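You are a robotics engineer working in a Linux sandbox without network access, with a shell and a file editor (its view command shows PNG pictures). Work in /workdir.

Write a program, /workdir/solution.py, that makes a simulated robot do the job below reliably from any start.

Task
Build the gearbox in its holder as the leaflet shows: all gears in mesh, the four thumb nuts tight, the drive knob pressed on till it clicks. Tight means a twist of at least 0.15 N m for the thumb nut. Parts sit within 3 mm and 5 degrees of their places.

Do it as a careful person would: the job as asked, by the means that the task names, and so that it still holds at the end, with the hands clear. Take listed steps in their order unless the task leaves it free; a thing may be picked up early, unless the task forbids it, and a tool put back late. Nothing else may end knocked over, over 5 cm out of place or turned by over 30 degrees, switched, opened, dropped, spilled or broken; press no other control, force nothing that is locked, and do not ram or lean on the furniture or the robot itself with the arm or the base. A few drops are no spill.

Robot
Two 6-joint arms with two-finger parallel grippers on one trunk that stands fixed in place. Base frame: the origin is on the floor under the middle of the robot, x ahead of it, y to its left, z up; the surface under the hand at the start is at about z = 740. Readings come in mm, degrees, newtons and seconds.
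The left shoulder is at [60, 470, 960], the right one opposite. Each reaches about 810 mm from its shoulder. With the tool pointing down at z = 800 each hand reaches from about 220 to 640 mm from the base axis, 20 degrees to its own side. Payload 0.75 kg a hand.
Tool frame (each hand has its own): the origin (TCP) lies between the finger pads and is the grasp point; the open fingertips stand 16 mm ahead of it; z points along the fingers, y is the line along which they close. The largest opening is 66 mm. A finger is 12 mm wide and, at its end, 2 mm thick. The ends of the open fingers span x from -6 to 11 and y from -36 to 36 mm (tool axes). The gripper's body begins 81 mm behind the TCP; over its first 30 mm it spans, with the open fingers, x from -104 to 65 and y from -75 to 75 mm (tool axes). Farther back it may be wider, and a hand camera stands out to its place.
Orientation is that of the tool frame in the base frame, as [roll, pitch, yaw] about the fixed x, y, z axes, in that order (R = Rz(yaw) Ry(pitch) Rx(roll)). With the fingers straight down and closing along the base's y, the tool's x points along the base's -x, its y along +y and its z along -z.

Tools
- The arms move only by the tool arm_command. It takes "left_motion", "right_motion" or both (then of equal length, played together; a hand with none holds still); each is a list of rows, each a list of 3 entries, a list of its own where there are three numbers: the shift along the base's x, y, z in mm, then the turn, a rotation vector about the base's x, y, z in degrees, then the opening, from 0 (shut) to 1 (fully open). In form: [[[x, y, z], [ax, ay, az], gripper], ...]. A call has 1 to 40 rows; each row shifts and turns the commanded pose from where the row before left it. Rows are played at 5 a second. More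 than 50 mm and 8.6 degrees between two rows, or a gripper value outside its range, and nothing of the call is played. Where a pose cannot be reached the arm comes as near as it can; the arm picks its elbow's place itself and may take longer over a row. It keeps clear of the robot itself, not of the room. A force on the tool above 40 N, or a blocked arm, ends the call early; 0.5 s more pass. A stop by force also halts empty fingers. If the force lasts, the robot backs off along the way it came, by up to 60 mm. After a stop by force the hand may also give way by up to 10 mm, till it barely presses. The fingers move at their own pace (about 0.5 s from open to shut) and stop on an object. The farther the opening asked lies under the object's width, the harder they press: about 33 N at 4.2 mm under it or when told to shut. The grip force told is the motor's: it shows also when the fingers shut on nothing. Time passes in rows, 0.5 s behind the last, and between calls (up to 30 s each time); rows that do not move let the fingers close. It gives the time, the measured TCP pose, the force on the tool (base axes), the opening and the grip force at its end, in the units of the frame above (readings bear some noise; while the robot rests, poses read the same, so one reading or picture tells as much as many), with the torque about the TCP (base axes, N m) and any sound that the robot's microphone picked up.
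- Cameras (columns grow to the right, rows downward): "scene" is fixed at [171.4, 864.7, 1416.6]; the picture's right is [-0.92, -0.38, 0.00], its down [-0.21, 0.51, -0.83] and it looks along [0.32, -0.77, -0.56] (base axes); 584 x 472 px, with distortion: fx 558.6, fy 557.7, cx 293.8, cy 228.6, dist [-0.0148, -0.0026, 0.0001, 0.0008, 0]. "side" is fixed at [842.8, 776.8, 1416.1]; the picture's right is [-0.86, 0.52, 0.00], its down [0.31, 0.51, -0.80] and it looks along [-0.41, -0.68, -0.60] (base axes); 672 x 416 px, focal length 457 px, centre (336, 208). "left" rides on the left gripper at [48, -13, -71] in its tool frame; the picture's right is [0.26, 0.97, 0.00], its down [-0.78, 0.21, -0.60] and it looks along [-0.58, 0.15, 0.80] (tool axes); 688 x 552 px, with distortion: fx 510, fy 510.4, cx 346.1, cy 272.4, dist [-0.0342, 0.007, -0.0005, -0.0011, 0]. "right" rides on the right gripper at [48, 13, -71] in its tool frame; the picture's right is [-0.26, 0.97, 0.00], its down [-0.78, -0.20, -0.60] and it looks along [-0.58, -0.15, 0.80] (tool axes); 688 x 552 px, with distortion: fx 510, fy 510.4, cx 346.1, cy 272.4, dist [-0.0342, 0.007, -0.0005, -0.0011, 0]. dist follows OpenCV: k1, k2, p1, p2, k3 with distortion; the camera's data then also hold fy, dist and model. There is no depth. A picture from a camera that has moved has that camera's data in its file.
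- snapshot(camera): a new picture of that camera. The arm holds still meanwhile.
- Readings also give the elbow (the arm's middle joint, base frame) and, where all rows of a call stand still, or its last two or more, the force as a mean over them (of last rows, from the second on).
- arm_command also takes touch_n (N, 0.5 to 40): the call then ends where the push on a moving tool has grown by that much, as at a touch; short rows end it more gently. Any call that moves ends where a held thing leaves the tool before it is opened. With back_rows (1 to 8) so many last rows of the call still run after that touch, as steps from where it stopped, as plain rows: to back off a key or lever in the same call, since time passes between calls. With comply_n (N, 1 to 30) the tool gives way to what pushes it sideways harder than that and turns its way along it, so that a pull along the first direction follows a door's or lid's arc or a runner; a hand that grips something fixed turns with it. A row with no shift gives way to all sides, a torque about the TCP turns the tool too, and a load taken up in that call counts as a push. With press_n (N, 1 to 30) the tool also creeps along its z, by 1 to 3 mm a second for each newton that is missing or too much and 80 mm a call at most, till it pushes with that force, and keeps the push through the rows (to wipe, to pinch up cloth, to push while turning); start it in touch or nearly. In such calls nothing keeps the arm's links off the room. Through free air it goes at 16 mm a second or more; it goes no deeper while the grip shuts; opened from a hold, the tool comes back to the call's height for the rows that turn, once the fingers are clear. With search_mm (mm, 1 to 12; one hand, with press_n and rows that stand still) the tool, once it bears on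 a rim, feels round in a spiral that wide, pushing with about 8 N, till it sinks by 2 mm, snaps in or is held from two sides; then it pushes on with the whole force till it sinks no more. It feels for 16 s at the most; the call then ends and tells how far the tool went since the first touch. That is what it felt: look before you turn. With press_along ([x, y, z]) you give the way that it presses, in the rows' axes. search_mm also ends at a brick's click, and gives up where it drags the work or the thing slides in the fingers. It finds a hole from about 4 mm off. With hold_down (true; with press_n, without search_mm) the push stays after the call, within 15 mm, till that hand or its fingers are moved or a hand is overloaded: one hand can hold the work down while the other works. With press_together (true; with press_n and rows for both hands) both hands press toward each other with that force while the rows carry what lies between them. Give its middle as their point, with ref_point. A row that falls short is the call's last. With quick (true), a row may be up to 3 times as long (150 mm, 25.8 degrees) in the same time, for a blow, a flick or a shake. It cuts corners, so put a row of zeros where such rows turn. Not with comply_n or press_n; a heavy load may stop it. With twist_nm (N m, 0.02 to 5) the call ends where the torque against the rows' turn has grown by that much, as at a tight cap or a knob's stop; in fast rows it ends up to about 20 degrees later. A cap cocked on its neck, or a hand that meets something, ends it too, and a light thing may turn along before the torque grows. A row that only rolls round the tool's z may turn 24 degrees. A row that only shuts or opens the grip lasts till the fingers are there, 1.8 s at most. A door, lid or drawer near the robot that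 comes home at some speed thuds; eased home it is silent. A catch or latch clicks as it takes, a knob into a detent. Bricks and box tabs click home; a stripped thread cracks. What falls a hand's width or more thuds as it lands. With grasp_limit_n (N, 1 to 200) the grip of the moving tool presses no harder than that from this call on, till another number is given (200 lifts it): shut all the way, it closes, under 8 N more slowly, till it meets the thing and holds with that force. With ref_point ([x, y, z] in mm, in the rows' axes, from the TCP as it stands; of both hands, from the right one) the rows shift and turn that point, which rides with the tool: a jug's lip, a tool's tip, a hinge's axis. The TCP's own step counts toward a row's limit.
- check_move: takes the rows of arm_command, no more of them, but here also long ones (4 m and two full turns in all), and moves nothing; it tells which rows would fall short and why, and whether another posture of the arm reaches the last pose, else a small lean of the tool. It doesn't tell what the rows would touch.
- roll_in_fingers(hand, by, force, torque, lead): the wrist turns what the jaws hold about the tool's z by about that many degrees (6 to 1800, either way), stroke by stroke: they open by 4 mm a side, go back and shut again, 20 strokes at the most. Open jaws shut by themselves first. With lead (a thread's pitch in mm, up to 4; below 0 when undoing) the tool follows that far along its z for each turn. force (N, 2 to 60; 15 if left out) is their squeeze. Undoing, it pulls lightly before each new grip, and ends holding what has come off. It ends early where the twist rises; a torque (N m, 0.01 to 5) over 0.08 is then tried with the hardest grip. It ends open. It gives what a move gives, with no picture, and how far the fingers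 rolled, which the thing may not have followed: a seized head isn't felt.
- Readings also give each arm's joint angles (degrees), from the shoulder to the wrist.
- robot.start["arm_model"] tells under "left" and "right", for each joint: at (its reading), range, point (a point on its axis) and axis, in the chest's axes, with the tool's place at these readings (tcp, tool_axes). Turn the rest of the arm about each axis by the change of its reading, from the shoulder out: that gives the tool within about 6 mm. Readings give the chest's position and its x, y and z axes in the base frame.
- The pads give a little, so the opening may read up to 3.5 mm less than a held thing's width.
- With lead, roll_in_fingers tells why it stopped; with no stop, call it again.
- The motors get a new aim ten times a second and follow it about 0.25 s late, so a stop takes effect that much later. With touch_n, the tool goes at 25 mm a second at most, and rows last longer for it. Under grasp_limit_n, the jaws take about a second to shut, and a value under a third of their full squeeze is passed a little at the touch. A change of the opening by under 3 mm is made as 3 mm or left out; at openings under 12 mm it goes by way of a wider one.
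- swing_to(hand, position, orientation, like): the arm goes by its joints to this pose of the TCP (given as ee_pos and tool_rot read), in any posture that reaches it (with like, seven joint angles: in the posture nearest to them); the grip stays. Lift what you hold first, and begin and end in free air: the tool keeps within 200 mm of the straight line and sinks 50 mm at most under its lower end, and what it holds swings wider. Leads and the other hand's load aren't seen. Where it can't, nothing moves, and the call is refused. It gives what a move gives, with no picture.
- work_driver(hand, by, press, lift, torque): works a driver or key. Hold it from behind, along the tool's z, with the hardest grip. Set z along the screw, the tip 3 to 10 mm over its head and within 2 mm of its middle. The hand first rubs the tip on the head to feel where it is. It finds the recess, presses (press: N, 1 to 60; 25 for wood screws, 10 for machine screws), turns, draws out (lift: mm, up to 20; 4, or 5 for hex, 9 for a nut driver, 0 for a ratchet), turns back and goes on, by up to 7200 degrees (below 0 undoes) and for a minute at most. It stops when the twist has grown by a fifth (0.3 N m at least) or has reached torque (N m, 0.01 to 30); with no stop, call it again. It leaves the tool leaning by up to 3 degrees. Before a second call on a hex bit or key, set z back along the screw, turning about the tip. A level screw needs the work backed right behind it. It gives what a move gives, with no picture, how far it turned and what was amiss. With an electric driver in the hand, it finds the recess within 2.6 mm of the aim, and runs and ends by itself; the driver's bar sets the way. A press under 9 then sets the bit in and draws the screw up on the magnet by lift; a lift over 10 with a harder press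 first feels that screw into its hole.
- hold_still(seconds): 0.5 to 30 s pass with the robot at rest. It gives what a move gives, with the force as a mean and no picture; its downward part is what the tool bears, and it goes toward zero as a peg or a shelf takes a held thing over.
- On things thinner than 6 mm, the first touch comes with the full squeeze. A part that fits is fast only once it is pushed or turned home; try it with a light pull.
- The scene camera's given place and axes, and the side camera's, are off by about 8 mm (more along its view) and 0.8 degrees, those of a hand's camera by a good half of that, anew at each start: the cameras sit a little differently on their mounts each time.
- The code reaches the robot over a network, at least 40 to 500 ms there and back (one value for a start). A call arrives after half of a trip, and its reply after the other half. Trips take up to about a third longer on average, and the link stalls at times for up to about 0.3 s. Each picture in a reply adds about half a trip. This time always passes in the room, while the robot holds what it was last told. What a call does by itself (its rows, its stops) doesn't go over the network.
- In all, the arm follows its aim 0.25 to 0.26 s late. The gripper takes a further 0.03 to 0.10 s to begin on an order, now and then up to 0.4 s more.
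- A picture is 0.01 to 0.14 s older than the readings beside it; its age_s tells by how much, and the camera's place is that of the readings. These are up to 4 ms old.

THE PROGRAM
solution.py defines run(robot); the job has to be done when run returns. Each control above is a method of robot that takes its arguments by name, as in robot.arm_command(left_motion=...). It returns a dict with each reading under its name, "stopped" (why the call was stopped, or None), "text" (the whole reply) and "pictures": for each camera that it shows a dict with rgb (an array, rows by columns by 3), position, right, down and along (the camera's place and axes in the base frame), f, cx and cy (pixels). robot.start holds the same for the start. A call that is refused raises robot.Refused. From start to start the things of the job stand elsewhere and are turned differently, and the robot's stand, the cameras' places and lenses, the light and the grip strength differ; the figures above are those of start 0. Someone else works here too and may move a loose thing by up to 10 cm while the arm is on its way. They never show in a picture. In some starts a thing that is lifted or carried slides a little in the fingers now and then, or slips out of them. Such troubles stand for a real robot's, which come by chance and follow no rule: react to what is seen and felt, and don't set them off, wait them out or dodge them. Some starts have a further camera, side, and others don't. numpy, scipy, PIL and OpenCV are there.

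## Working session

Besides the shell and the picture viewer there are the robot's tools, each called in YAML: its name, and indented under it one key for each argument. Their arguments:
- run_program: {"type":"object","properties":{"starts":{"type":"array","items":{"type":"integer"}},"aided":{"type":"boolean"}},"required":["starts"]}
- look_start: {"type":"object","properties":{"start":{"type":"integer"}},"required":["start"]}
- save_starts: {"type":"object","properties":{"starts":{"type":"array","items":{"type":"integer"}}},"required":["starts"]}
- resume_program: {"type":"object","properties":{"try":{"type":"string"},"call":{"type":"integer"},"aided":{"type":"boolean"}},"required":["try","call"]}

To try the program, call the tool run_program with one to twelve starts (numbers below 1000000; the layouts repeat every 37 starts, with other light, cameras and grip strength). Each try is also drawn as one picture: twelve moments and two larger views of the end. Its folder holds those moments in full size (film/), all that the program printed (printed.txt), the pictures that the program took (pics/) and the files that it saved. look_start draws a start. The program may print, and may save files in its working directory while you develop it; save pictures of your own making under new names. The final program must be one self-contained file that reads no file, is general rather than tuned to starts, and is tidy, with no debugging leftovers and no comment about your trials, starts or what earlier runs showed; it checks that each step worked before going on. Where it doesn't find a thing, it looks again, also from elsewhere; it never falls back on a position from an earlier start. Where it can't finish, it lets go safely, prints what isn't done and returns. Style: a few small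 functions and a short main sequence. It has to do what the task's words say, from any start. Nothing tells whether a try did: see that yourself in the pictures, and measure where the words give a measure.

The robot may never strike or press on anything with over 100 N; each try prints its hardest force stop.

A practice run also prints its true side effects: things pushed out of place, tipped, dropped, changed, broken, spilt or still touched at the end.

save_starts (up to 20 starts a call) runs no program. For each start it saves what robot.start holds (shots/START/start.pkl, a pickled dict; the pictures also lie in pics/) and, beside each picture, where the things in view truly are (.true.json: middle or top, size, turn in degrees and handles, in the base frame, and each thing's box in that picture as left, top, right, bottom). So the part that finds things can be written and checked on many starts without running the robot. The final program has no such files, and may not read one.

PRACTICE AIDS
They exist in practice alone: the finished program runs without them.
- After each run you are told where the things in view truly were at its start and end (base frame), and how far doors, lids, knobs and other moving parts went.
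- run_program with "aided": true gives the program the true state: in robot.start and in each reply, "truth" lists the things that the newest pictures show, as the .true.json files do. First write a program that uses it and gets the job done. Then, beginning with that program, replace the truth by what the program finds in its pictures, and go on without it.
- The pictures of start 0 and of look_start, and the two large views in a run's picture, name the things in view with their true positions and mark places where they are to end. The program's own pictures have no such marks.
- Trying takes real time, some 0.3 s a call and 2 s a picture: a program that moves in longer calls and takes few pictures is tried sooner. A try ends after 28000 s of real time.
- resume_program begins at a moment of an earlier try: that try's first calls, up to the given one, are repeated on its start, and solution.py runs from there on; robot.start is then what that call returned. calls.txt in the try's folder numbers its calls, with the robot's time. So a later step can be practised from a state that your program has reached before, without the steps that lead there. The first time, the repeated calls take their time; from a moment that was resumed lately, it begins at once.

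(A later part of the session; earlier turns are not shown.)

run_program:
  starts: [1,2,3,5,6,7,14,27]

```text
start 1: the program crashed; ended at 691 s after 441 calls; force stops 3, the hardest at 40 N; side effects: none; picture: runs/021_start1/film.png
truly, at the start (base frame, mm): output carrier middle [440.0, 319.0, 763.0], turned -68.0 degrees; middle carrier middle [399.0, 193.0, 764.0], turned 41.0 degrees; sun gear middle [317.0, 359.0, 766.0], turned -74.0 degrees; ring gear middle [395.0, 488.0, 755.0], turned 133.0 degrees; planet gear middle [301.0, -91.0, 750.0], turned 61.0 degrees; planet gear middle [346.0, -219.0, 750.0], turned 153.0 degrees; planet gear middle [291.0, 86.0, 750.0], turned 110.0 degrees; ring gear middle [597.0, 301.0, 755.0], turned 167.0 degrees; planet gear middle [523.0, -114.0, 750.0], turned -68.0 degrees; planet gear middle [525.0, -301.0, 750.0], turned 118.0 degrees; planet gear middle [324.0, -405.0, 750.0], turned 65.0 degrees; gearbox cover middle [608.0, -82.0, 753.0], turned 81.0 degrees; ball bearing middle [374.0, -283.0, 759.0], turned -79.0 degrees; thumb nut middle [328.0, 284.0, 747.0], turned 123.0 degrees; thumb nut middle [357.0, -3.0, 747.0], turned 25.0 degrees; thumb nut middle [487.0, 164.0, 747.0], turned 175.0 degrees
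truly, at the end (base frame, mm): output carrier middle [480.0, 51.0, 769.0], turned -81.0 degrees; middle carrier middle [481.0, 50.0, 797.0], turned 37.0 degrees; sun gear middle [317.0, 359.0, 766.0], turned -74.0 degrees; ring gear middle [480.0, 50.0, 770.0], turned 90.0 degrees; planet gear middle [504.0, 54.0, 783.0], turned 162.0 degrees; planet gear middle [466.0, 69.0, 813.0], turned -132.0 degrees; planet gear middle [465.0, 69.0, 783.0], turned 132.0 degrees; ring gear middle [480.0, 50.0, 800.0], turned 90.0 degrees; planet gear middle [472.0, 28.0, 783.0], turned -81.0 degrees; planet gear middle [504.0, 53.0, 813.0], turned 168.0 degrees; planet gear middle [324.0, -405.0, 750.0], turned 65.0 degrees; gearbox cover middle [608.0, -82.0, 753.0], turned 81.0 degrees; ball bearing middle [374.0, -283.0, 759.0], turned -79.0 degrees; thumb nut middle [328.0, 284.0, 747.0], turned 123.0 degrees; thumb nut middle [357.0, -3.0, 747.0], turned 25.0 degrees; thumb nut middle [487.0, 164.0, 747.0], turned 175.0 degrees
move [ -24.59    9.71  -11.23 -172.18  139.83  125.81] [ 0.  1.  1. -1.  1. -1.] [-112.99  165.34  -86.48] F -5.6
  [pic 97 call 434 t 681]
  !! 435 ['stops so far: 1, the hardest at 40 N'] ['stops so far', 'pictures']
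   move [ -15.77    4.74  -22.33 -169.67  111.    133.08] [-1.  1. -1. -1.  1. -1.] [-143.87  157.56  -42.36] F -5.5
  [pic 98 call 436 t 686]
  !! 437 ['stops so far: 1, the hardest at 40 N'] ['stops so far', 'pictures']
   move [-11.01 -41.95  41.1  -50.42 139.84   4.76] [ 1.  1. -1. -1.  1. -1.] [-299.06   42.77 -134.93] F -2.1
  [pic 99 call 438 t 688]
  !! 439 ['stops so far: 2, the hardest at 40 N', 'stopped in row 2 (right hand): the force on the tool passed its limit at 40 N (the readings are from after the stop); the commanded pose is now the measured one'] ['stops so far', 'pictures']
Not done: the right arm stopped in row 2 (right hand): the force on the tool passed its limit at 40 N (the readings are from after the stop); the commanded pose is now the measured one.
  !! 440 ['stops so far: 2, the hardest at 40 N'] ['stops so far', 'pictures']
  !! 441 ['stops so far: 3, the hardest at 40 N', 'stopped in row 2 (right hand): the force on the tool passed its limit at 40 N (the readings are from after the stop); the commanded pose is now the measured one'] ['stops so far', 'pictures']
Traceback (most recent call last):
  File "solution.py", line 1632, in run
    cell.watch(cell.arms[cell.busy == 'right'], apply(cell.holder, (0, 0, 60)), 240); dump(cell)  # dev
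    ~~~~~~~~~~^^^^^^^^^^^^^^^^^^^^^^^^^^^^^^^^^^^^^^^^^^^^^^^^^^^^^^^^^^^^^^^^^^^^^^
  File "solution.py", line 1041, in watch
    self.travel(arm, T, opening=66)
    ~~~~~~~~~~~^^^^^^^^^^^^^^^^^^^^
  File "solution.py", line 1050, in travel
    return arm.move(T, speed=25, **options)
           ~~~~~~~~^^^^^^^^^^^^^^^^^^^^^^^^
  File "solution.py", line 500, in move
    self.play(aims + settle * aims[-1:], **options)
    ~~~~~~~~~^^^^^^^^^^^^^^^^^^^^^^^^^^^^^^^^^^^^^^
  File "solution.py", line 473, in play
    raise Setback(f'the {self.name} arm {self.reply["stopped"]}')
<run_path>.Setback: the right arm stopped in row 2 (right hand): the force on the tool passed its limit at 40 N (the readings are from after the stop); the commanded pose is now the measured one

start 2: the program ran to its end; ended at 1686 s after 967 calls; force stops 0; side effects: none; picture: runs/021_start2/film.png
truly, at the start (base frame, mm): output carrier middle [291.0, 203.0, 763.0], turned -96.0 degrees; middle carrier middle [400.0, 289.0, 764.0], turned 160.0 degrees; sun gear middle [598.0, 294.0, 766.0], turned -117.0 degrees; ring gear middle [415.0, 574.0, 755.0], turned 110.0 degrees; planet gear middle [579.0, 93.0, 750.0], turned 98.0 degrees; planet gear middle [329.0, -231.0, 750.0], turned 91.0 degrees; planet gear middle [259.0, -1.0, 750.0], turned 13.0 degrees; ring gear middle [455.0, 445.0, 755.0], turned -174.0 degrees; planet gear middle [314.0, -68.0, 750.0], turned -114.0 degrees; planet gear middle [351.0, -307.0, 750.0], turned -137.0 degrees; planet gear middle [558.0, -123.0, 750.0], turned -124.0 degrees; gearbox cover middle [470.0, -17.0, 753.0], turned -32.0 degrees; ball bearing middle [371.0, -145.0, 759.0], turned -100.0 degrees; thumb nut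 middle [321.0, 0.0, 747.0], turned -106.0 degrees; thumb nut middle [598.0, 201.0, 747.0], turned -162.0 degrees; thumb nut middle [375.0, 69.0, 747.0], turned 32.0 degrees
truly, at the end (base frame, mm): output carrier middle [480.0, 150.0, 769.0], turned -75.0 degrees; middle carrier middle [480.0, 150.0, 797.0], turned 152.0 degrees; sun gear middle [480.0, 150.0, 829.0], turned -143.0 degrees; ring gear middle [480.0, 150.0, 800.0], turned 0.0 degrees; planet gear middle [469.0, 129.0, 813.0], turned 176.0 degrees; planet gear middle [504.0, 151.0, 813.0], turned 146.0 degrees; planet gear middle [503.0, 156.0, 783.0], turned -1.0 degrees; ring gear middle [480.0, 150.0, 770.0], turned 180.0 degrees; planet gear middle [464.0, 167.0, 783.0], turned -90.0 degrees; planet gear middle [474.0, 127.0, 783.0], turned -1.0 degrees; planet gear middle [468.0, 170.0, 813.0], turned -64.0 degrees; gearbox cover middle [479.0, 150.0, 828.0], turned 0.0 degrees; ball bearing middle [480.0, 150.0, 838.0], turned -56.0 degrees; thumb nut middle [444.0, 115.0, 839.0], turned 92.0 degrees; thumb nut middle [445.0, 186.0, 838.0], turned -58.0 degrees; thumb nut middle [515.0, 114.0, 839.0], turned -135.0 degrees
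 1.0] [0.05 0.17 0.13] tz 0.13 t 1645.7
  turned 15 [-0.39  0.14 -0.01  0.07 -0.11 -0.85] z 83.7 w 20.8 18.0 [5.1, -4.4, 0.8] [0.01 0.02 0.12] tz 0.12 t 1646.6
  turned 15 [ 0.32 -0.33  0.35 -0.06  0.08 -0.88] z 83.3 w 21.0 18.9 [5.9, -3.9, -0.1] [0.09 0.05 0.13] tz 0.13 t 1647.7
  turned 15 [-0.28 -0.1   0.28  0.07 -0.05 -0.48] z 83.0 w 20.8 17.8 [5.0, -4.7, 0.7] [ 0.04 -0.03  0.1 ] tz 0.10 t 1648.6
  turned 15 [ 1.01  0.76  0.87 -0.38  0.16 -0.8 ] z 85.6 w 21.0 18.7 [-10.5, 7.0, 0.9] [-0.14 -0.07  0.08] tz 0.08 t 1655.7
  turned 15 [-0.63  0.33  0.11 -0.17 -0.18 -1.49] z 85.4 w 21.0 18.8 [-7.5, 5.0, 3.1] [0.02 0.15 0.21] tz 0.21 t 1656.6
  turned 15 [ 0.39 -0.12 -0.78 -0.2  -0.04 -0.71] z 86.2 w 21.0 19.8 [-7.1, 5.0, -0.5] [-0.15 -0.16  0.12] tz 0.12 t 1657.5
  turned 15 [-0.47  0.28 -0.14 -0.06 -0.01 -1.23] z 86.3 w 20.8 18.4 [3.3, -0.7, -0.2] [0.04 0.16 0.26] tz 0.26 t 1658.5
  turned 15 [ 0.06  0.27  0.95 -0.01  0.08 -0.84] z 85.3 w 21.0 19.7 [7.0, -4.7, 5.1] [0.12 0.16 0.04] tz 0.04 t 1659.5
  turned 15 [-0.32 -0.11  0.26  0.06 -0.02 -1.15] z 85.0 w 20.8 18.0 [4.8, -2.8, 5.3] [0.06 0.2  0.2 ] tz 0.20 t 1660.4
  turned 15 [ 0.38  0.1   0.07  0.07  0.23 -0.85] z 84.9 w 21.2 19.7 [7.3, -5.0, -0.3] [0.09 0.13 0.12] tz 0.12 t 1661.4
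  turned 15 [ 0.2   0.23  0.08  0.06  0.01 -0.99] z 84.8 w 21.0 19.2 [5.1, -3.0, -1.4] [0.03 0.06 0.18] tz 0.18 t 1662.3
  turned 15 [-0.06  0.11  0.29  0.03 -0.12 -1.2 ] z 84.4 w 21.2 19.1 [7.5, -6.2, 1.0] [0.1  0.19 0.11] tz 0.11 t 1663.3
  turned 15 [ 0.24 -0.19  0.36  0.08  0.08 -0.87] z 84.0 w 20.8 18.3 [9.3, -6.3, 0.8] [0.09 0.17 0.11] tz 0.11 t 1664.2
  turned 15 [ 0.28 -0.02  0.08  0.11  0.03 -0.91] z 83.9 w 21.0 18.8 [7.8, -4.1, -0.2] [0.14 0.1  0.16] tz 0.16 t 1665.2
  turned 15 [-0.14  0.15 -0.02  0.09  0.02 -0.54] z 83.9 w 20.8 18.5 [6.5, -6.3, -0.2] [ 0.08  0.02 -0.01] tz -0.01 t 1666.1
  turned 15 [-0.59 -0.   -0.11  0.08 -0.13 -1.01] z 84.0 w 21.0 20.0 [4.8, -3.3, -2.0] [-0.06 -0.14  0.16] tz 0.16 t 1667.0
  turned 15 [-0.21 -0.36  0.07  0.04 -0.04 -0.59] z 83.8 w 21.0 18.5 [4.9, -4.1, -1.4] [-0.09 -0.2   0.05] tz 0.05 t 1668.1
Not done: a thumb nut does not get tight.
   move [-0.05 -0.08  0.2  -0.18 -0.13 -0.11] [-1. -1.  1.  0.  1.  1.] [-0.6   0.91 -0.4 ] F -1.5
  [pic 143 call 964 t 1680]
   move [ 0.14 -0.03  0.25  0.14 -0.08  0.04] [ 1. -1.  1. -0.  1.  1.] [-0.83 -1.14 -1.11] F 0.6
   move [-0.35 -0.16  0.13  0.19 -0.17 -0.12] [ 0.  0.  0.  0. -0.  0.] [-0.14  0.96  0.11] F 2.7
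== end 1 setbacks; down 4

start 3: the program ran to its end; ended at 1319 s after 775 calls; force stops 0; side effects: none; picture: runs/021_start3/film.png
truly, at the start (base frame, mm): output carrier middle [518.0, 229.0, 763.0], turned 8.0 degrees; middle carrier middle [399.0, 180.0, 764.0], turned 98.0 degrees; sun gear middle [332.0, 419.0, 766.0], turned 154.0 degrees; ring gear middle [316.0, 334.0, 755.0], turned -8.0 degrees; planet gear middle [449.0, -106.0, 750.0], turned -125.0 degrees; planet gear middle [363.0, 64.0, 750.0], turned 155.0 degrees; planet gear middle [351.0, -164.0, 750.0], turned 90.0 degrees; ring gear middle [444.0, 349.0, 755.0], turned 175.0 degrees; planet gear middle [484.0, -353.0, 750.0], turned -179.0 degrees; planet gear middle [270.0, 197.0, 750.0], turned 108.0 degrees; planet gear middle [349.0, -419.0, 750.0], turned -80.0 degrees; gearbox cover middle [664.0, -238.0, 753.0], turned 36.0 degrees; ball bearing middle [329.0, -267.0, 759.0], turned -76.0 degrees; thumb nut middle [519.0, 296.0, 747.0], turned 4.0 degrees; thumb nut middle [557.0, -100.0, 747.0], turned -73.0 degrees; thumb nut middle [634.0, 37.0, 747.0], turned -9.0 degrees
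truly, at the end (base frame, mm): output carrier middle [480.0, 50.0, 769.0], turned 47.0 degrees; middle carrier middle [480.0, 50.0, 797.0], turned 131.0 degrees; sun gear middle [480.0, 50.0, 829.0], turned 133.0 degrees; ring gear middle [480.0, 50.0, 800.0], turned 0.0 degrees; planet gear middle [476.0, 73.0, 814.0], turned -171.0 degrees; planet gear middle [475.0, 27.0, 783.0], turned 114.0 degrees; planet gear middle [503.0, 42.0, 813.0], turned 39.0 degrees; ring gear middle [480.0, 50.0, 770.0], turned 180.0 degrees; planet gear middle [462.0, 35.0, 813.0], turned -172.0 degrees; planet gear middle [463.0, 66.0, 783.0], turned 114.0 degrees; planet gear middle [503.0, 57.0, 783.0], turned 26.0 degrees; gearbox cover middle [480.0, 50.0, 828.0], turned 90.0 degrees; ball bearing middle [480.0, 50.0, 838.0], turned -30.0 degrees; thumb nut middle [445.0, 15.0, 839.0], turned -158.0 degrees; thumb nut middle [516.0, 86.0, 839.0], turned -121.0 degrees; thumb nut middle [634.0, 37.0, 747.0], turned -9.0 degrees
 z 89.2 w 20.8 12.8 [-8.9, 4.9, 1.8] [ 0.03 -0.19  0.08] tz -0.03 t 1190.3
  turned 120 [-0.54  0.62 -0.8  -0.4   0.06  0.01] z 91.1 w 20.8 13.0 [-9.4, 4.3, 0.9] [ 0.03 -0.2   0.07] tz -0.04 t 1199.8
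  turned 120 [-0.54  0.06 -0.42 -0.39  0.01  0.21] z 92.3 w 20.8 12.2 [-10.3, 5.3, 1.0] [-0.05 -0.31  0.14] tz -0.04 t 1209.3
  turned 120 [-0.61  0.11 -0.41 -0.38  0.01  0.18] z 90.7 w 20.8 13.5 [-8.9, 4.0, 1.6] [-0.06 -0.23  0.08] tz -0.06 t 1218.5
  turned 120 [-1.04  0.82 -0.29 -0.53  0.11  0.13] z 90.1 w 20.8 13.0 [-9.5, 5.5, 0.8] [-0.04 -0.26  0.07] tz -0.08 t 1227.8
  [pic 125 call 734 t 1232]
  see thumb nut [-0.38 -0.57 -0.15 -0.41  0.69  0.31] share 0.79 seen 1.00
  nut at 80.09 [-0.72 -0.36 -0.   -0.03 -0.09  0.03]
  turned 120 [-0.9   0.68 -0.21 -0.53 -0.06  0.17] z 91.6 w 20.8 12.8 [-10.5, 5.9, 1.8] [ 0.   -0.21  0.05] tz -0.07 t 1237.7
  turned 120 [-0.95  0.7  -0.04 -0.27  0.1   0.21] z 90.0 w 20.8 12.9 [-10.3, 4.8, 0.8] [-0.06 -0.22  0.11] tz -0.02 t 1247.0
  turned 120 [-0.41  0.07 -0.06 -0.22  0.06 -0.02] z 89.8 w 20.8 12.5 [-10.0, 4.3, 1.5] [ 0.01 -0.26  0.03] tz -0.12 t 1256.1
  turned 120 [-0.84  0.02 -0.33 -0.42  0.23  0.03] z 88.8 w 20.8 13.2 [-10.8, 5.2, 1.2] [-0.04 -0.23  0.09] tz -0.04 t 1265.4
  turned 120 [-0.54  0.44 -0.26 -0.38  0.17  0.15] z 89.6 w 20.7 16.4 [-9.7, 5.3, 0.3] [-0.02 -0.27  0.04] tz -0.11 t 1274.4
  [pic 126 call 755 t 1279]
  see thumb nut [-0.36 -0.21 -0.05 -0.41  0.61  0.04] share 0.79 seen 1.00
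  nut at 78.37 [-0.58  0.26  0.1   0.05  0.04  0.17]
  turned 120 [-0.31  0.35 -0.48 -0.38  0.07  0.12] z 90.1 w 20.8 13.0 [-9.0, 4.6, 0.5] [-0.04 -0.25  0.08] tz -0.07 t 1284.1
  turned 120 [-0.75  0.33 -0.32 -0.39  0.12  0.06] z 88.5 w 20.8 12.5 [-10.8, 4.8, 1.9] [ 0.01 -0.22  0.06] tz -0.06 t 1293.0
  turned 36 [ 0.27  0.34 -0.12 -0.17 -0.03  0.06] z 87.0 w 20.8 12.8 [7.3, -8.0, -0.2] [0.26 0.02 0.08] tz -0.06 t 1300.2
  [pic 127 call 768 t 1303]
  see thumb nut [-0.14 -0.34  0.1  -0.52  0.61 -0.03] share 0.84 seen 1.00
  nut at 77.70 [-0.72 -0.05 -0.02  0.13  0.02  0.19]
== down 2: call 770 t 1306 cpu 87 real 3160
Not done: no way was found to take the thumb nut to its place.
   move [-0.07 -0.07  0.27  0.1  -0.08  0.08] [-1.  0. -1. -1.  1.  1.] [-0.83  0.23 -0.78] F -1.3
  [pic 128 call 772 t 1312]
   move [ 0.    0.33 -0.54 -0.29  0.16 -0.12] [ 1. -1.  1.  0.  1.  1.] [2.15 0.51 1.17] F 0.6
   move [ 0.    1.02 -0.53 -0.08 -0.12  0.26] [ 0. -0.  0. -0. -0.  0.] [ 0.96  0.25 -0.21] F -0.5
== end 2 setbacks; down 2

start 5: the program ran to its end; ended at 2159 s after 1118 calls; force stops 0; side effects: none; picture: runs/021_start5/film.png
truly, at the start (base frame, mm): output carrier middle [433.0, 257.0, 763.0], turned -59.0 degrees; middle carrier middle [323.0, 228.0, 764.0], turned -3.0 degrees; sun gear middle [478.0, 423.0, 766.0], turned -72.0 degrees; ring gear middle [317.0, 401.0, 755.0], turned -75.0 degrees; planet gear middle [329.0, 148.0, 750.0], turned 46.0 degrees; planet gear middle [389.0, -76.0, 750.0], turned 51.0 degrees; planet gear middle [344.0, 67.0, 750.0], turned 130.0 degrees; ring gear middle [591.0, 297.0, 755.0], turned 120.0 degrees; planet gear middle [576.0, -51.0, 750.0], turned 39.0 degrees; planet gear middle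 [310.0, -215.0, 750.0], turned 47.0 degrees; planet gear middle [336.0, -137.0, 750.0], turned 165.0 degrees; gearbox cover middle [520.0, -149.0, 753.0], turned -19.0 degrees; ball bearing middle [411.0, -375.0, 759.0], turned -110.0 degrees; thumb nut middle [490.0, 178.0, 747.0], turned 128.0 degrees; thumb nut middle [272.0, 160.0, 747.0], turned -113.0 degrees; thumb nut middle [361.0, -6.0, 747.0], turned -4.0 degrees
truly, at the end (base frame, mm): output carrier middle [480.0, 50.0, 769.0], turned -76.0 degrees; middle carrier middle [480.0, 50.0, 797.0], turned 28.0 degrees; sun gear middle [480.0, 51.0, 829.0], turned -126.0 degrees; ring gear middle [480.0, 50.0, 770.0], turned -90.0 degrees; planet gear middle [464.0, 67.0, 783.0], turned 61.0 degrees; planet gear middle [474.0, 27.0, 783.0], turned 29.0 degrees; planet gear middle [503.0, 56.0, 783.0], turned -179.0 degrees; ring gear middle [480.0, 50.0, 800.0], turned 90.0 degrees; planet gear middle [504.0, 50.0, 813.0], turned 33.0 degrees; planet gear middle [468.0, 30.0, 813.0], turned 61.0 degrees; planet gear middle [469.0, 71.0, 813.0], turned -177.0 degrees; gearbox cover middle [480.0, 50.0, 828.0], turned 0.0 degrees; ball bearing middle [480.0, 50.0, 838.0], turned -114.0 degrees; thumb nut middle [516.0, 85.0, 839.0], turned -55.0 degrees; thumb nut middle [568.0, -6.0, 747.0], turned -51.0 degrees; thumb nut middle [445.0, 15.0, 839.0], turned 108.0 degrees
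.08 -0.05] F 7.1  
   sink 3.0 [-0.64 -2.12  2.43 -0.66  0.21 -0.28] F 2.9  {'shake': 1}
  stuck at 2.5
   move [-0.03  0.46 -0.4   0.23  0.02 -0.28] [ 0. -0. -1. -1.  1.  1.] [-0.31  0.22 -2.57] F -3.3
  [pic 204 call 1094 t 2113]
  in hand [-0.29  0.01  0.17  0.28  1.09  1.09] share 0.85 2 width 20.4
  casing [-0.34 -0.45 -0.46 -0.03 -0.02 -0.36] share 0.75 97
  core [ 0.04  0.04  0.13 -0.    0.    0.01] [ -0.29  -0.38  47.53  -0.    -0.   145.56] share 0.71 17
   move [ 0.1   0.02  0.34  0.19 -0.35 -0.27] [-0. -0.  1.  1. -1. -1.] [-1.37 -0.02 -1.35] F -1.0
   line [-0.02 -0.18] [-0.14 -0.14  0.04] h 8.8 F -1.0
   sink 7.8 [ 0.56 -1.21  3.11 -0.11 -0.07 -0.05] F 3.9  
   sink 3.9 [-0.14 -2.12  3.03 -0.43  0.02 -0.22] F 5.1  
   sink 3.0 [-1.59 -3.53  2.98 -0.83  0.13 -0.62] F 6.1  {'shake': 1}
  stuck at 2.5
   move [-0.    0.18 -0.05 -0.16  0.24 -0.12] [ 0. -0. -1. -1.  1.  1.] [-1.84 -0.13 -1.4 ] F -4.4
  [pic 205 call 1100 t 2124]
  in hand [-0.29 -0.02  0.14 -0.09  0.17  1.15] share 0.80 7 width 20.4
  casing [-0.32 -0.3  -0.09 -0.04  0.01 -0.24] share 0.81 81
  core [-0. -0. -0.  0.  0.  0.] [ -0.29  -0.38  47.4    0.     0.   145.56] share 0.00 10
   move [ 0.06  0.07  0.28  0.3  -0.41 -0.19] [-0. -0.  1.  0. -1. -1.] [-1.1   0.42 -1.44] F -1.3
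   line [ 0.44 -0.38] [-0.08 -0.28 -0.13] h 8.8 F -1.3
   line [-0.92  0.36] [ 0.25 -0.13  0.08] h 9.5 F -0.6
   line [0.93 0.14] [-0.26 -0.42  0.16] h 8.5 F -0.2
   line [0.28 1.1 ] [ 0.08 -0.56  0.12] h 9.3 F -0.6
   line [-1.24  0.81] [ 0.38 -0.29  0.09] h 10.0 F -2.1
   line [0.83 0.85] [-0.11 -0.64  0.05] h 9.7 F 0.3
   line [-0.16  0.99] [ 0.19 -0.57  0.04] h 9.9 F 0.1
   line [ 0.23 -0.61] [ 0.2  -0.56 -0.03] h 9.7 F 0.0
   sink 8.7 [-0.43 -1.01  2.92  0.07  0.52  0.02] F 4.1  
   sink 3.7 [-0.48 -1.26  2.84  0.    0.57 -0.04] F 6.1  
   sink 3.0 [-1.13 -1.92  2.6  -0.    0.53 -0.42] F 6.5  {'shake': 1}
  stuck at 2.5
   move [-0.03 -0.21  0.39  0.2  -0.11 -0.24] [-0. -0. -1. -0.  1.  0.] [-0.66 -0.41  0.54] F -4.9
thumb nut: it does not go in
== setback 7: call 1112 t 2146 cpu 90 real 4691
Not done: dev budget.
  !! 1114 ['heard: thud'] ['heard', 'pictures']
   move [-0.01  0.11 -0.24 -0.08  0.06  0.02] [-0. -1.  1. -1.  1.  1.] [0.7  0.4  0.18] F 0.6
  [pic 206 call 1115 t 2150]
   move [ 0.48  0.   -0.62 -0.29  0.26  0.4 ] [ 1. -1.  1.  0.  1.  1.] [ 1.85 -1.23  3.15] F 1.3
   move [ 0.1   0.85  0.21  0.03 -0.1   0.17] [ 0. -0. -0. -0.  0.  0.] [-0.33 -0.58 -2.3 ] F -4.1
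== end 7 setbacks; down 2

start 6: the program ran to its end; ended at 2096 s after 1198 calls; force stops 0; side effects: none; picture: runs/021_start6/film.png
truly, at the start (base frame, mm): output carrier middle [396.0, 133.0, 763.0], turned 60.0 degrees; middle carrier middle [562.0, -127.0, 764.0], turned -45.0 degrees; sun gear middle [543.0, 192.0, 766.0], turned -41.0 degrees; ring gear middle [432.0, 262.0, 755.0], turned 85.0 degrees; planet gear middle [575.0, -273.0, 750.0], turned 47.0 degrees; planet gear middle [384.0, -14.0, 750.0], turned 78.0 degrees; planet gear middle [415.0, -324.0, 750.0], turned 77.0 degrees; ring gear middle [635.0, 311.0, 755.0], turned -171.0 degrees; planet gear middle [646.0, -138.0, 750.0], turned 125.0 degrees; planet gear middle [343.0, -344.0, 750.0], turned 75.0 degrees; planet gear middle [327.0, -18.0, 750.0], turned -99.0 degrees; gearbox cover middle [621.0, -366.0, 753.0], turned -108.0 degrees; ball bearing middle [396.0, -232.0, 759.0], turned -64.0 degrees; thumb nut middle [430.0, -65.0, 747.0], turned -21.0 degrees; thumb nut middle [467.0, 109.0, 747.0], turned -161.0 degrees; thumb nut middle [329.0, 41.0, 747.0], turned -78.0 degrees
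truly, at the end (base frame, mm): output carrier middle [530.0, 1.0, 769.0], turned 37.0 degrees; middle carrier middle [530.0, 1.0, 797.0], turned -59.0 degrees; sun gear middle [530.0, 1.0, 829.0], turned -55.0 degrees; ring gear middle [530.0, 0.0, 770.0], turned 89.0 degrees; planet gear middle [520.0, -21.0, 783.0], turned 75.0 degrees; planet gear middle [515.0, 20.0, 783.0], turned 105.0 degrees; planet gear middle [530.0, -23.0, 813.0], turned 116.0 degrees; ring gear middle [530.0, 0.0, 800.0], turned 179.0 degrees; planet gear middle [550.0, 13.0, 813.0], turned 144.0 degrees; planet gear middle [509.0, 12.0, 813.0], turned 89.0 degrees; planet gear middle [553.0, 4.0, 783.0], turned -138.0 degrees; gearbox cover middle [530.0, 0.0, 828.0], turned -90.0 degrees; ball bearing middle [530.0, 1.0, 838.0], turned -30.0 degrees; thumb nut middle [566.0, 35.0, 839.0], turned 131.0 degrees; thumb nut middle [495.0, 36.0, 838.0], turned -179.0 degrees; thumb nut middle [565.0, -36.0, 839.0], turned 64.0 degrees
2] [0.14 0.01 0.28] tz 0.20 t 2049.9
  turned 15 [-0.02  0.12 -0.07 -0.18 -0.12 -0.53] z 88.4 w 21.1 20.2 [7.9, -9.0, 0.2] [0.19 0.01 0.18] tz 0.09 t 2051.0
  turned 15 [-0.12  0.09  0.32 -0.05 -0.06 -0.7 ] z 88.1 w 20.9 19.4 [7.1, -9.7, -0.4] [0.21 0.08 0.21] tz 0.15 t 2052.1
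  turned 15 [ 0.42 -0.07  0.04 -0.06 -0.1  -0.35] z 87.8 w 21.1 20.1 [-7.7, 5.8, 2.0] [-0.05 -0.21  0.17] tz 0.08 t 2053.2
  turned 15 [ 0.58  0.21 -0.28 -0.1  -0.09 -0.46] z 87.7 w 20.9 19.3 [-9.3, 7.1, 2.9] [-0.02 -0.21  0.21] tz 0.09 t 2054.3
  turned 15 [-0.63 -0.16  0.5  -0.26 -0.32 -0.54] z 87.6 w 21.1 19.9 [-8.8, 6.3, 2.7] [-0.04 -0.16  0.21] tz 0.11 t 2055.4
  turned 15 [ 0.11 -0.14  0.24 -0.03  0.02 -0.83] z 88.3 w 20.9 19.1 [7.9, -9.5, -0.1] [0.16 0.01 0.24] tz 0.15 t 2062.2
  turned 15 [-0.05 -0.02  0.06 -0.14 -0.02 -0.65] z 88.3 w 21.1 19.8 [7.0, -8.4, 0.2] [0.19 0.07 0.15] tz 0.07 t 2063.3
  turned 15 [-0.2   0.16  0.65 -0.42 -0.01 -0.68] z 87.8 w 20.9 18.8 [6.3, -7.0, 0.1] [0.17 0.04 0.2 ] tz 0.14 t 2064.3
  turned 15 [-0.5   0.21  0.02 -0.11 -0.01 -0.62] z 88.0 w 21.1 19.7 [-7.4, 6.8, 1.4] [-0.05 -0.22  0.15] tz 0.06 t 2065.4
  turned 15 [-0.04 -0.18  0.2  -0.02 -0.06 -0.34] z 87.8 w 20.9 19.0 [-8.1, 5.3, 0.6] [-0.04 -0.2   0.22] tz 0.11 t 2066.6
  turned 15 [ 0.91  0.35 -0.28 -0.19 -0.13 -0.57] z 87.5 w 21.1 19.7 [-9.1, 6.5, 1.2] [-0.01 -0.23  0.25] tz 0.12 t 2067.7
  turned 15 [ 0.1   0.04  0.05 -0.18  0.01 -0.76] z 88.0 w 20.9 19.1 [6.6, -8.4, 0.1] [0.19 0.01 0.26] tz 0.15 t 2074.3
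  turned 15 [-0.34  0.08  0.44 -0.01  0.11 -0.43] z 87.8 w 21.1 19.6 [6.6, -9.8, 0.6] [0.21 0.01 0.15] tz 0.05 t 2075.3
  turned 15 [-0.09 -0.08  0.36 -0.43 -0.2  -0.68] z 87.5 w 20.9 18.6 [6.8, -8.7, -1.0] [0.19 0.08 0.17] tz 0.12 t 2076.5
  turned 15 [ 0.26  0.23  0.04 -0.23 -0.29 -0.43] z 87.3 w 21.1 20.0 [-8.5, 6.5, 2.5] [-0.09 -0.17  0.15] tz 0.09 t 2077.6
  turned 15 [ 0.74 -0.08 -0.14 -0.16 -0.01 -0.39] z 87.0 w 20.7 19.1 [-8.5, 6.7, 2.9] [-0.02 -0.13  0.2 ] tz 0.13 t 2078.8
  turned 15 [-0.18  0.07  0.12 -0.18 -0.24 -0.72] z 87.0 w 21.1 19.5 [-9.2, 7.2, 2.5] [-0.06 -0.2   0.21] tz 0.09 t 2079.9
Not done: a thumb nut does not get tight.
   move [ 0.26  0.14 -0.2   0.05  0.03 -0.12] [-0.  1. -1. -1.  1.  1.] [ 0.64 -1.25 -0.32] F -3.0
  [pic 147 call 1195 t 2089]
   move [-0.04 -0.05  0.14  0.01 -0.06 -0.13] [ 1. -1.  1. -0.  1.  1.] [-0.44  0.16 -0.48] F 1.2
   move [-0.03  1.01  0.25  0.04  0.1   0.04] [-0. -0. -0.  0. -0. -0.] [-1.27  0.   -2.24] F -1.4
== end 3 setbacks; down 4

start 7: the program ran to its end; ended at 424 s after 220 calls; force stops 0; side effects: none; picture: runs/021_start7/film.png
truly, at the start (base frame, mm): output carrier middle [299.0, 286.0, 763.0], turned 106.0 degrees; middle carrier middle [495.0, 218.0, 764.0], turned -93.0 degrees; sun gear middle [411.0, 222.0, 766.0], turned -9.0 degrees; ring gear middle [329.0, 455.0, 755.0], turned -4.0 degrees; planet gear middle [547.0, 96.0, 750.0], turned 40.0 degrees; planet gear middle [325.0, -19.0, 750.0], turned -102.0 degrees; planet gear middle [275.0, -313.0, 750.0], turned -113.0 degrees; ring gear middle [488.0, 514.0, 755.0], turned 32.0 degrees; planet gear middle [379.0, -11.0, 750.0], turned 173.0 degrees; planet gear middle [286.0, 175.0, 750.0], turned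 -150.0 degrees; planet gear middle [298.0, -74.0, 750.0], turned -96.0 degrees; gearbox cover middle [402.0, -99.0, 753.0], turned 174.0 degrees; ball bearing middle [304.0, -171.0, 759.0], turned -108.0 degrees; thumb nut middle [471.0, -19.0, 747.0], turned 85.0 degrees; thumb nut middle [238.0, 19.0, 747.0], turned -113.0 degrees; thumb nut middle [213.0, 219.0, 747.0], turned 56.0 degrees
truly, at the end (base frame, mm): output carrier middle [299.0, 286.0, 763.0], turned 106.0 degrees; middle carrier middle [495.0, 218.0, 764.0], turned -93.0 degrees; sun gear middle [411.0, 222.0, 766.0], turned -9.0 degrees; ring gear middle [329.0, 455.0, 755.0], turned -4.0 degrees; planet gear middle [547.0, 96.0, 750.0], turned 40.0 degrees; planet gear middle [325.0, -19.0, 750.0], turned -102.0 degrees; planet gear middle [275.0, -313.0, 750.0], turned -113.0 degrees; ring gear middle [488.0, 514.0, 755.0], turned 32.0 degrees; planet gear middle [379.0, -11.0, 750.0], turned 173.0 degrees; planet gear middle [286.0, 175.0, 750.0], turned -150.0 degrees; planet gear middle [298.0, -74.0, 750.0], turned -96.0 degrees; gearbox cover middle [402.0, -99.0, 753.0], turned 174.0 degrees; ball bearing middle [304.0, -171.0, 759.0], turned -108.0 degrees; thumb nut middle [471.0, -19.0, 747.0], turned 85.0 degrees; thumb nut middle [238.0, 19.0, 747.0], turned -113.0 degrees; thumb nut middle [213.0, 219.0, 747.0], turned 56.0 degrees
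0 call 186 t 362]
   move [ 0.01 -0.09  0.59  0.21 -0.39  0.25] [-1. -1.  1. -0.  1. -0.] [-0.11 -0.74 -2.6 ] F 0.2
  [pic 81 call 188 t 365]
   move [-0.05 -0.24  0.26 -0.08  0.08  0.07] [-1.  1. -1.  0. -1.  0.] [-1.51  0.68  0.48] F -2.1
  [pic 82 call 190 t 368]
   move [ 0.02  0.09 -0.13  0.11 -0.03  0.2 ] [-1. -1.  1. -0.  1. -0.] [ 0.64 -0.52  0.07] F 0.0
  [pic 83 call 192 t 371]
   move [ 0.1  -0.36  0.43  0.03 -0.05  0.28] [-1. -1.  1. -0. -1. -0.] [-1.86 -0.19 -0.85] F 1.6
  [pic 84 call 194 t 374]
   move [-0.08 -0.28  0.6   0.07 -0.75 -0.25] [ 1. -1.  1. -0. -1.  0.] [-0.3   0.14 -1.73] F 2.1
   move [-0.12 -0.03 -0.14 -0.06  0.17 -0.39] [-1.  1. -1.  0.  1.  0.] [-0.38  0.36  0.81] F -2.9
  [pic 85 call 199 t 385]
   move [-0.22  0.42 -0.88 -0.04  0.58 -0.03] [ 1.  1. -1.  0. -1. -0.] [1.25 1.4  1.41] F -2.5
  [pic 86 call 201 t 388]
   move [-0.08 -0.56  0.63  0.05 -0.15  0.04] [ 1.  0. -1.  0.  0. -0.] [-2.36  0.42  0.92] F -3.1
  [pic 87 call 203 t 391]
   move [ 0.07  0.01 -0.38  0.19  0.27  0.15] [ 1. -1.  1. -0.  1. -0.] [-0.1  -0.56  1.88] F -0.5
  [pic 88 call 205 t 394]
   move [ 0.14 -0.7   0.79 -0.1  -0.41 -0.05] [ 1.  1. -1.  0. -1.  0.] [-2.2  -0.76  1.2 ] F -2.2
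  [pic 89 call 207 t 398]
   move [ 0.   -0.46  0.44  0.12  0.13  0.11] [ 1. -1.  1. -0.  1. -0.] [-2.83 -0.46 -0.46] F 0.2
  [pic 90 call 209 t 401]
   move [ 0.06  0.12 -0.56 -0.23  0.54 -0.13] [ 1.  1. -1.  0. -1.  0.] [-0.23  0.33  2.02] F -1.3
  [pic 91 call 211 t 404]
   move [ 0.18  0.37 -0.15  0.17 -0.2   0.19] [ 1. -1.  1. -0.  1. -0.] [ 2.3  -1.8  -1.58] F 0.6
  [pic 92 call 213 t 407]
   move [-0.29 -0.12  0.02 -0.07  0.1   0.16] [ 1. -1.  1.  0. -1. -0.] [-0.79  1.18  0.36] F 0.6
  [pic 93 call 215 t 410]
('mid', [496, 222]) ('rin', [488, 516]) ('rin', [329, 457]) ('pla', [327, -17]) ('pla', [288, 176]) ('pla', [300, -72]) ('pla', [548, 99]) ('pla', [278, -311]) ('pla', [380, -9]) ('sun', [412, 224]) ('cov', [404, -96]) ('bal', [307, -169]) ('thu', [240, 21]) ('thu', [349, 216]) ('thu', [472, -16]) ('thu', [213, 220]) ('dri', [568, -236])
== survey: call 215 t 410 cpu 32 real 665
Not done: no output carrier can be found.
   move [ 0.12 -0.24  0.57  0.13 -0.28  0.18] [-1.  1. -1. -0. -1.  1.] [-1.3  -1.65 -0.48] F -1.4
  [pic 94 call 217 t 414]
   move [ 0.07 -0.1  -0.21 -0.16 -0.13 -0.18] [-0. -0.  0.  0. -0. -0.] [1.28 0.33 1.54] F 1.8
   move [-0.15  0.18 -0.08  0.26  0.24 -0.01] [-1. -1.  1. -0.  1. -1.] [-0.33 -0.19 -0.45] F 1.0
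== end 0 setbacks; survey

start 14: the program ran to its end; ended at 1097 s after 588 calls; force stops 0; side effects: none; picture: runs/021_start14/film.png
truly, at the start (base frame, mm): output carrier middle [313.0, 294.0, 763.0], turned -19.0 degrees; middle carrier middle [472.0, 261.0, 764.0], turned 30.0 degrees; sun gear middle [550.0, 228.0, 766.0], turned 170.0 degrees; ring gear middle [352.0, 425.0, 755.0], turned 104.0 degrees; planet gear middle [334.0, -108.0, 750.0], turned -33.0 degrees; planet gear middle [471.0, -116.0, 750.0], turned -67.0 degrees; planet gear middle [550.0, -344.0, 750.0], turned -2.0 degrees; ring gear middle [614.0, 423.0, 755.0], turned -170.0 degrees; planet gear middle [332.0, 96.0, 750.0], turned -105.0 degrees; planet gear middle [306.0, 20.0, 750.0], turned 143.0 degrees; planet gear middle [390.0, 134.0, 750.0], turned 148.0 degrees; gearbox cover middle [563.0, -119.0, 753.0], turned -98.0 degrees; ball bearing middle [395.0, -252.0, 759.0], turned -106.0 degrees; thumb nut middle [684.0, 135.0, 747.0], turned 86.0 degrees; thumb nut middle [460.0, -15.0, 747.0], turned -61.0 degrees; thumb nut middle [529.0, 350.0, 747.0], turned -98.0 degrees
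truly, at the end (base frame, mm): output carrier middle [530.0, 100.0, 769.0], turned -77.0 degrees; middle carrier middle [531.0, 99.0, 797.0], turned 19.0 degrees; sun gear middle [531.0, 99.0, 829.0], turned 168.0 degrees; ring gear middle [530.0, 100.0, 770.0], turned 0.0 degrees; planet gear middle [523.0, 77.0, 783.0], turned 64.0 degrees; planet gear middle [515.0, 80.0, 813.0], turned 18.0 degrees; planet gear middle [554.0, 94.0, 813.0], turned 53.0 degrees; ring gear middle [530.0, 99.0, 800.0], turned 90.0 degrees; planet gear middle [514.0, 118.0, 783.0], turned -85.0 degrees; planet gear middle [523.0, 122.0, 813.0], turned 172.0 degrees; planet gear middle [554.0, 105.0, 783.0], turned -142.0 degrees; gearbox cover middle [560.0, -116.0, 753.0], turned -102.0 degrees; ball bearing middle [395.0, -252.0, 759.0], turned -106.0 degrees; thumb nut middle [684.0, 135.0, 747.0], turned 86.0 degrees; thumb nut middle [460.0, -15.0, 747.0], turned -61.0 degrees; thumb nut middle [529.0, 350.0, 747.0], turned -98.0 degrees
9]
  in hand [-0.34 -0.13  0.36 -0.07 -0.05 -0.05] share 0.82 7 width 6.5
  casing [-0.84 -0.12  0.41  0.02  0.02  0.03] share 0.64 296
  core [-0.25 -0.21 -0.37  0.01 -0.01  0.06] [  0.01   0.27  18.23   0.    -0.02 -70.62] share 0.88 147
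   move [ 0.02 -0.17 -0.22 -0.04  0.21 -0.02] [-0.  0.  0.  0. -1. -0.] [ 1.35 -0.32  2.59] F 2.2
   line [0.03 0.45] [0.1  0.04 0.03] h 4.1 F 2.2
   sink 3.1 [-0.7  -0.75 12.15 -0.31  0.09  0.03] F 0.8  
   sink 4.1 [-0.69 -1.62 12.07 -0.49  0.08  0.02] F 3.3  
   sink 3.0 [-0.94 -1.58  7.68 -0.36  0.25  0.08] F 1.0  {'shake': 1}
   sink 6.0 [-0.85 -0.65  0.47 -0.03  0.25 -0.02] F 2.2 g 
   move [ 0.16 -0.12  0.14 -0.15 -0.    0.38] [-0. -1.  1. -1.  1.  1.] [-0.44 -0.99  0.47] F 0.1
  [pic 107 call 570 t 1056]
  see sun gear [ 0.13 -0.79  1.58 -0.19 -0.07 -0.13] share 0.79 seen 0.92
  casing [-0.56  0.41  0.36 -0.17 -0.03  0.11] share 0.72 885
  core [ 0.35  0.12  0.   -0.    0.   -0.  ] [  -0.66    0.62   47.4     0.01    0.01 -162.62] share 0.80 50
== sun gear 1: call 570 t 1056 cpu 70 real 2025
   move [-0.12 -0.19  0.27 -0.13 -0.3  -0.47] [ 1. -1.  1.  0.  1.  1.] [-0.33  1.01 -0.52] F 0.1
   move [-0.02 -0.22  0.59  0.04 -0.32  0.05] [ 1.  1. -1. -0.  1.  1.] [-1.33  0.14 -0.8 ] F 0.7
  [pic 108 call 574 t 1067]
  see cover [ 0.95  0.61 -0.15  0.07 -0.02 -0.05] share 0.93 seen 1.00
  grip right merit -5.1 lean 20 swing -3 [ 560.97 -121.59  739.22]
   move [ 0.02  0.11 -0.2   0.05  0.08 -0.31] [-1.  1.  1. -1. -1.  1.] [ 0.39 -0.4  -0.27] F 3.3
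   move [-0.12  0.03  0.29 -0.07  0.38  0.36] [ 0.  1. -0. -0. -1. -0.] [-1.01  0.1  -0.03] F 1.9
   line [-0.97 -0.02] [-0.19  0.23 -0.24] h 7.4 F 1.9
  at pick [ 0.19  0.06  0.38 -0.1  -0.04 -0.25] F 2.4
  !! 579 ['stopped in row 6 (right hand): the held thing left the tool; the commanded pose is now the measured one'] ['pictures']
cover: the right arm stopped in row 6 (right hand): the held thing left the tool; the commanded pose is now the measured one
== setback 4: call 579 t 1078 cpu 71 real 2052
   move [ 0.06 -0.09  0.35  0.04 -0.53 -0.12] [-1.  1.  1. -0. -1.  0.] [-0.13 -0.54 -0.51] F 3.6
Not done: it is not in the fingers.
   move [-0.04 -0.05 -0.17  0.15  0.11 -0.  ] [ 1. -1.  1. -1. -1.  1.] [1.03 0.07 1.08] F -1.0
  [pic 109 call 585 t 1088]
   move [-0.09  0.33 -0.27  0.02  0.13 -0.31] [-0. -0.  0. -0. -0. -0.] [ 1.05  0.33 -0.22] F 2.0
   move [-0.29 -0.11 -0.03  0.   -0.06 -0.15] [-1. -1.  1.  1.  1. -1.] [0.22 1.38 0.67] F 0.9
== end 4 setbacks; sun gear 1

start 27: the program ran to its end; ended at 1662 s after 925 calls; force stops 0; side effects: none; picture: runs/021_start27/film.png
truly, at the start (base frame, mm): output carrier middle [535.0, 228.0, 763.0], turned 138.0 degrees; middle carrier middle [402.0, 256.0, 764.0], turned 32.0 degrees; sun gear middle [543.0, 83.0, 766.0], turned -99.0 degrees; ring gear middle [394.0, 498.0, 755.0], turned 53.0 degrees; planet gear middle [499.0, -111.0, 750.0], turned -110.0 degrees; planet gear middle [495.0, -286.0, 750.0], turned 177.0 degrees; planet gear middle [281.0, -134.0, 750.0], turned 180.0 degrees; ring gear middle [535.0, 357.0, 755.0], turned -88.0 degrees; planet gear middle [487.0, -46.0, 750.0], turned -59.0 degrees; planet gear middle [541.0, -56.0, 750.0], turned -8.0 degrees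; planet gear middle [540.0, -233.0, 750.0], turned 98.0 degrees; gearbox cover middle [373.0, -174.0, 753.0], turned 95.0 degrees; ball bearing middle [263.0, -232.0, 759.0], turned -95.0 degrees; thumb nut middle [532.0, 31.0, 747.0], turned 175.0 degrees; thumb nut middle [322.0, 159.0, 747.0], turned -107.0 degrees; thumb nut middle [198.0, -251.0, 747.0], turned -70.0 degrees
truly, at the end (base frame, mm): output carrier middle [430.0, 101.0, 769.0], turned 161.0 degrees; middle carrier middle [430.0, 101.0, 797.0], turned 48.0 degrees; sun gear middle [430.0, 100.0, 829.0], turned -78.0 degrees; ring gear middle [430.0, 100.0, 800.0], turned 0.0 degrees; planet gear middle [425.0, 77.0, 813.0], turned -96.0 degrees; planet gear middle [412.0, 116.0, 813.0], turned -125.0 degrees; planet gear middle [414.0, 118.0, 783.0], turned -144.0 degrees; ring gear middle [430.0, 100.0, 770.0], turned -90.0 degrees; planet gear middle [423.0, 78.0, 783.0], turned -84.0 degrees; planet gear middle [453.0, 108.0, 813.0], turned -7.0 degrees; planet gear middle [453.0, 105.0, 783.0], turned 125.0 degrees; gearbox cover middle [430.0, 101.0, 828.0], turned 90.0 degrees; ball bearing middle [430.0, 100.0, 838.0], turned -146.0 degrees; thumb nut middle [465.0, 65.0, 838.0], turned 122.0 degrees; thumb nut middle [394.0, 65.0, 841.0], turned -88.0 degrees; thumb nut middle [467.0, 65.0, 852.0], turned -81.0 degrees
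7 739.62]
   move [-0.07 -0.04  0.22  0.14 -0.07 -0.45] [ 1.  1.  1.  0. -1.  0.] [-1.06  0.35 -0.44] F 3.4
   move [ 0.09 -0.15  0.22 -0.06 -0.06 -0.14] [-0.  1.  0.  0. -1. -0.] [-0.54  1.03  0.49] F 2.0
   line [-0.85 -1.04] [0.01 0.1  0.08] h 6.8 F 2.0
   line [0.63 0.36] [-0.35 -0.14  0.3 ] h 6.2 F -0.5
  at pick [ 1.45 -0.34  0.46  0.04  0.56  0.3 ] F 1.9
   move [-0.19 -0.08  0.03  0.18 -0.4  -0.35] [ 0. -1. -0. -0.  1.  0.] [1.64 0.05 0.59] F -3.6
  [pic 197 call 899 t 1606]
  in hand [ 2.23 -0.25 -2.73 -0.1   0.13 -6.1 ] share 0.60 15 width 20.3
   move [ 0.07  0.12 -0.34 -0.05  0.43  0.03] [-0.  1.  1.  1. -1. -1.] [-1.09  0.14  0.77] F 0.7
  [pic 198 call 902 t 1614]
  in hand [ 1.09  0.03 -1.16  0.02  0.49  0.73] share 0.48 15 width 20.3
thumb nut: it cannot be made out in the fingers
== setback 6: call 902 t 1614 cpu 102 real 3214
   move [ 0.07 -0.05 -0.19  0.12  0.34 -0.51] [-1.  1.  1. -1. -1.  1.] [ 0.4  -0.97  1.16] F 2.0
   sink 6.0 [-0.18  2.01  2.53  0.51 -0.14 -0.16] F 2.9 g 
   sink 3.0 [-0.15  1.92 -1.76  0.48 -0.14 -0.12] F 1.9 g 
   move [ 0.1  -0.12  0.38  0.08 -0.41  0.12] [-1. -1. -1. -0.  1. -1.] [-0.22 -0.65 -0.8 ] F -3.7
  [pic 199 call 910 t 1629]
  see thumb nut [-0.36  1.46 -0.43 -0.01  0.02  7.81] share 0.77 seen 1.00
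  grip left merit -7.4 lean 15 swing 1 [318.1  -43.19 739.57]
   move [-0.02  0.14  0.17  0.2  -0.22 -0.17] [ 1.  1.  1. -0. -1.  1.] [-1.19  0.09 -1.9 ] F 2.6
   move [ 0.11 -0.09  0.04 -0.03 -0.19  0.14] [-0.  1.  0.  0. -1. -0.] [0.88 0.34 0.62] F 1.9
   line [ 0.38 -0.31] [-0.07 -0.19 -0.26] h 6.3 F 1.9
  at pick [ 1.31  0.32  0.31  0.03  0.38 -0.26] F 1.8
   move [-0.15 -0.06 -0.06 -0.3  -0.06  0.29] [ 0. -1. -0.  0.  1. -0.] [0.9  0.17 0.71] F -4.6
  [pic 200 call 916 t 1639]
  in hand [ 1.9  -0.25 -2.99  0.18  0.49 -5.1 ] share 0.61 15 width 20.3
   move [ 0.15  0.42 -0.63  0.12  0.74  0.14] [-0.  1.  1.  1. -1. -1.] [-0.12 -0.56 -0.87] F 2.0
  [pic 201 call 919 t 1646]
  in hand [ 0.9   0.12 -1.04  0.05 -0.11  0.4 ] share 0.49 15 width 20.3
thumb nut: it cannot be made out in the fingers
== setback 7: call 919 t 1646 cpu 104 real 3269
Not done: dev budget.
   move [-0.    0.04  0.09  0.16  0.19 -0.21] [-0. -1.  1. -1.  1.  1.] [-1.07 -0.58 -0.77] F -0.1
  [pic 202 call 922 t 1652]
   move [ 0.23  0.04  0.4  -0.11 -0.17  0.1 ] [ 1. -1.  1.  0.  1.  1.] [-1.13 -0.73 -2.24] F 0.8
   move [-0.12  0.01  0.02  0.02 -0.12 -0.1 ] [-1.  1.  1.  0. -1.  1.] [ 0.35  0.16 -0.17] F 3.3
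== end 7 setbacks; down 2
```

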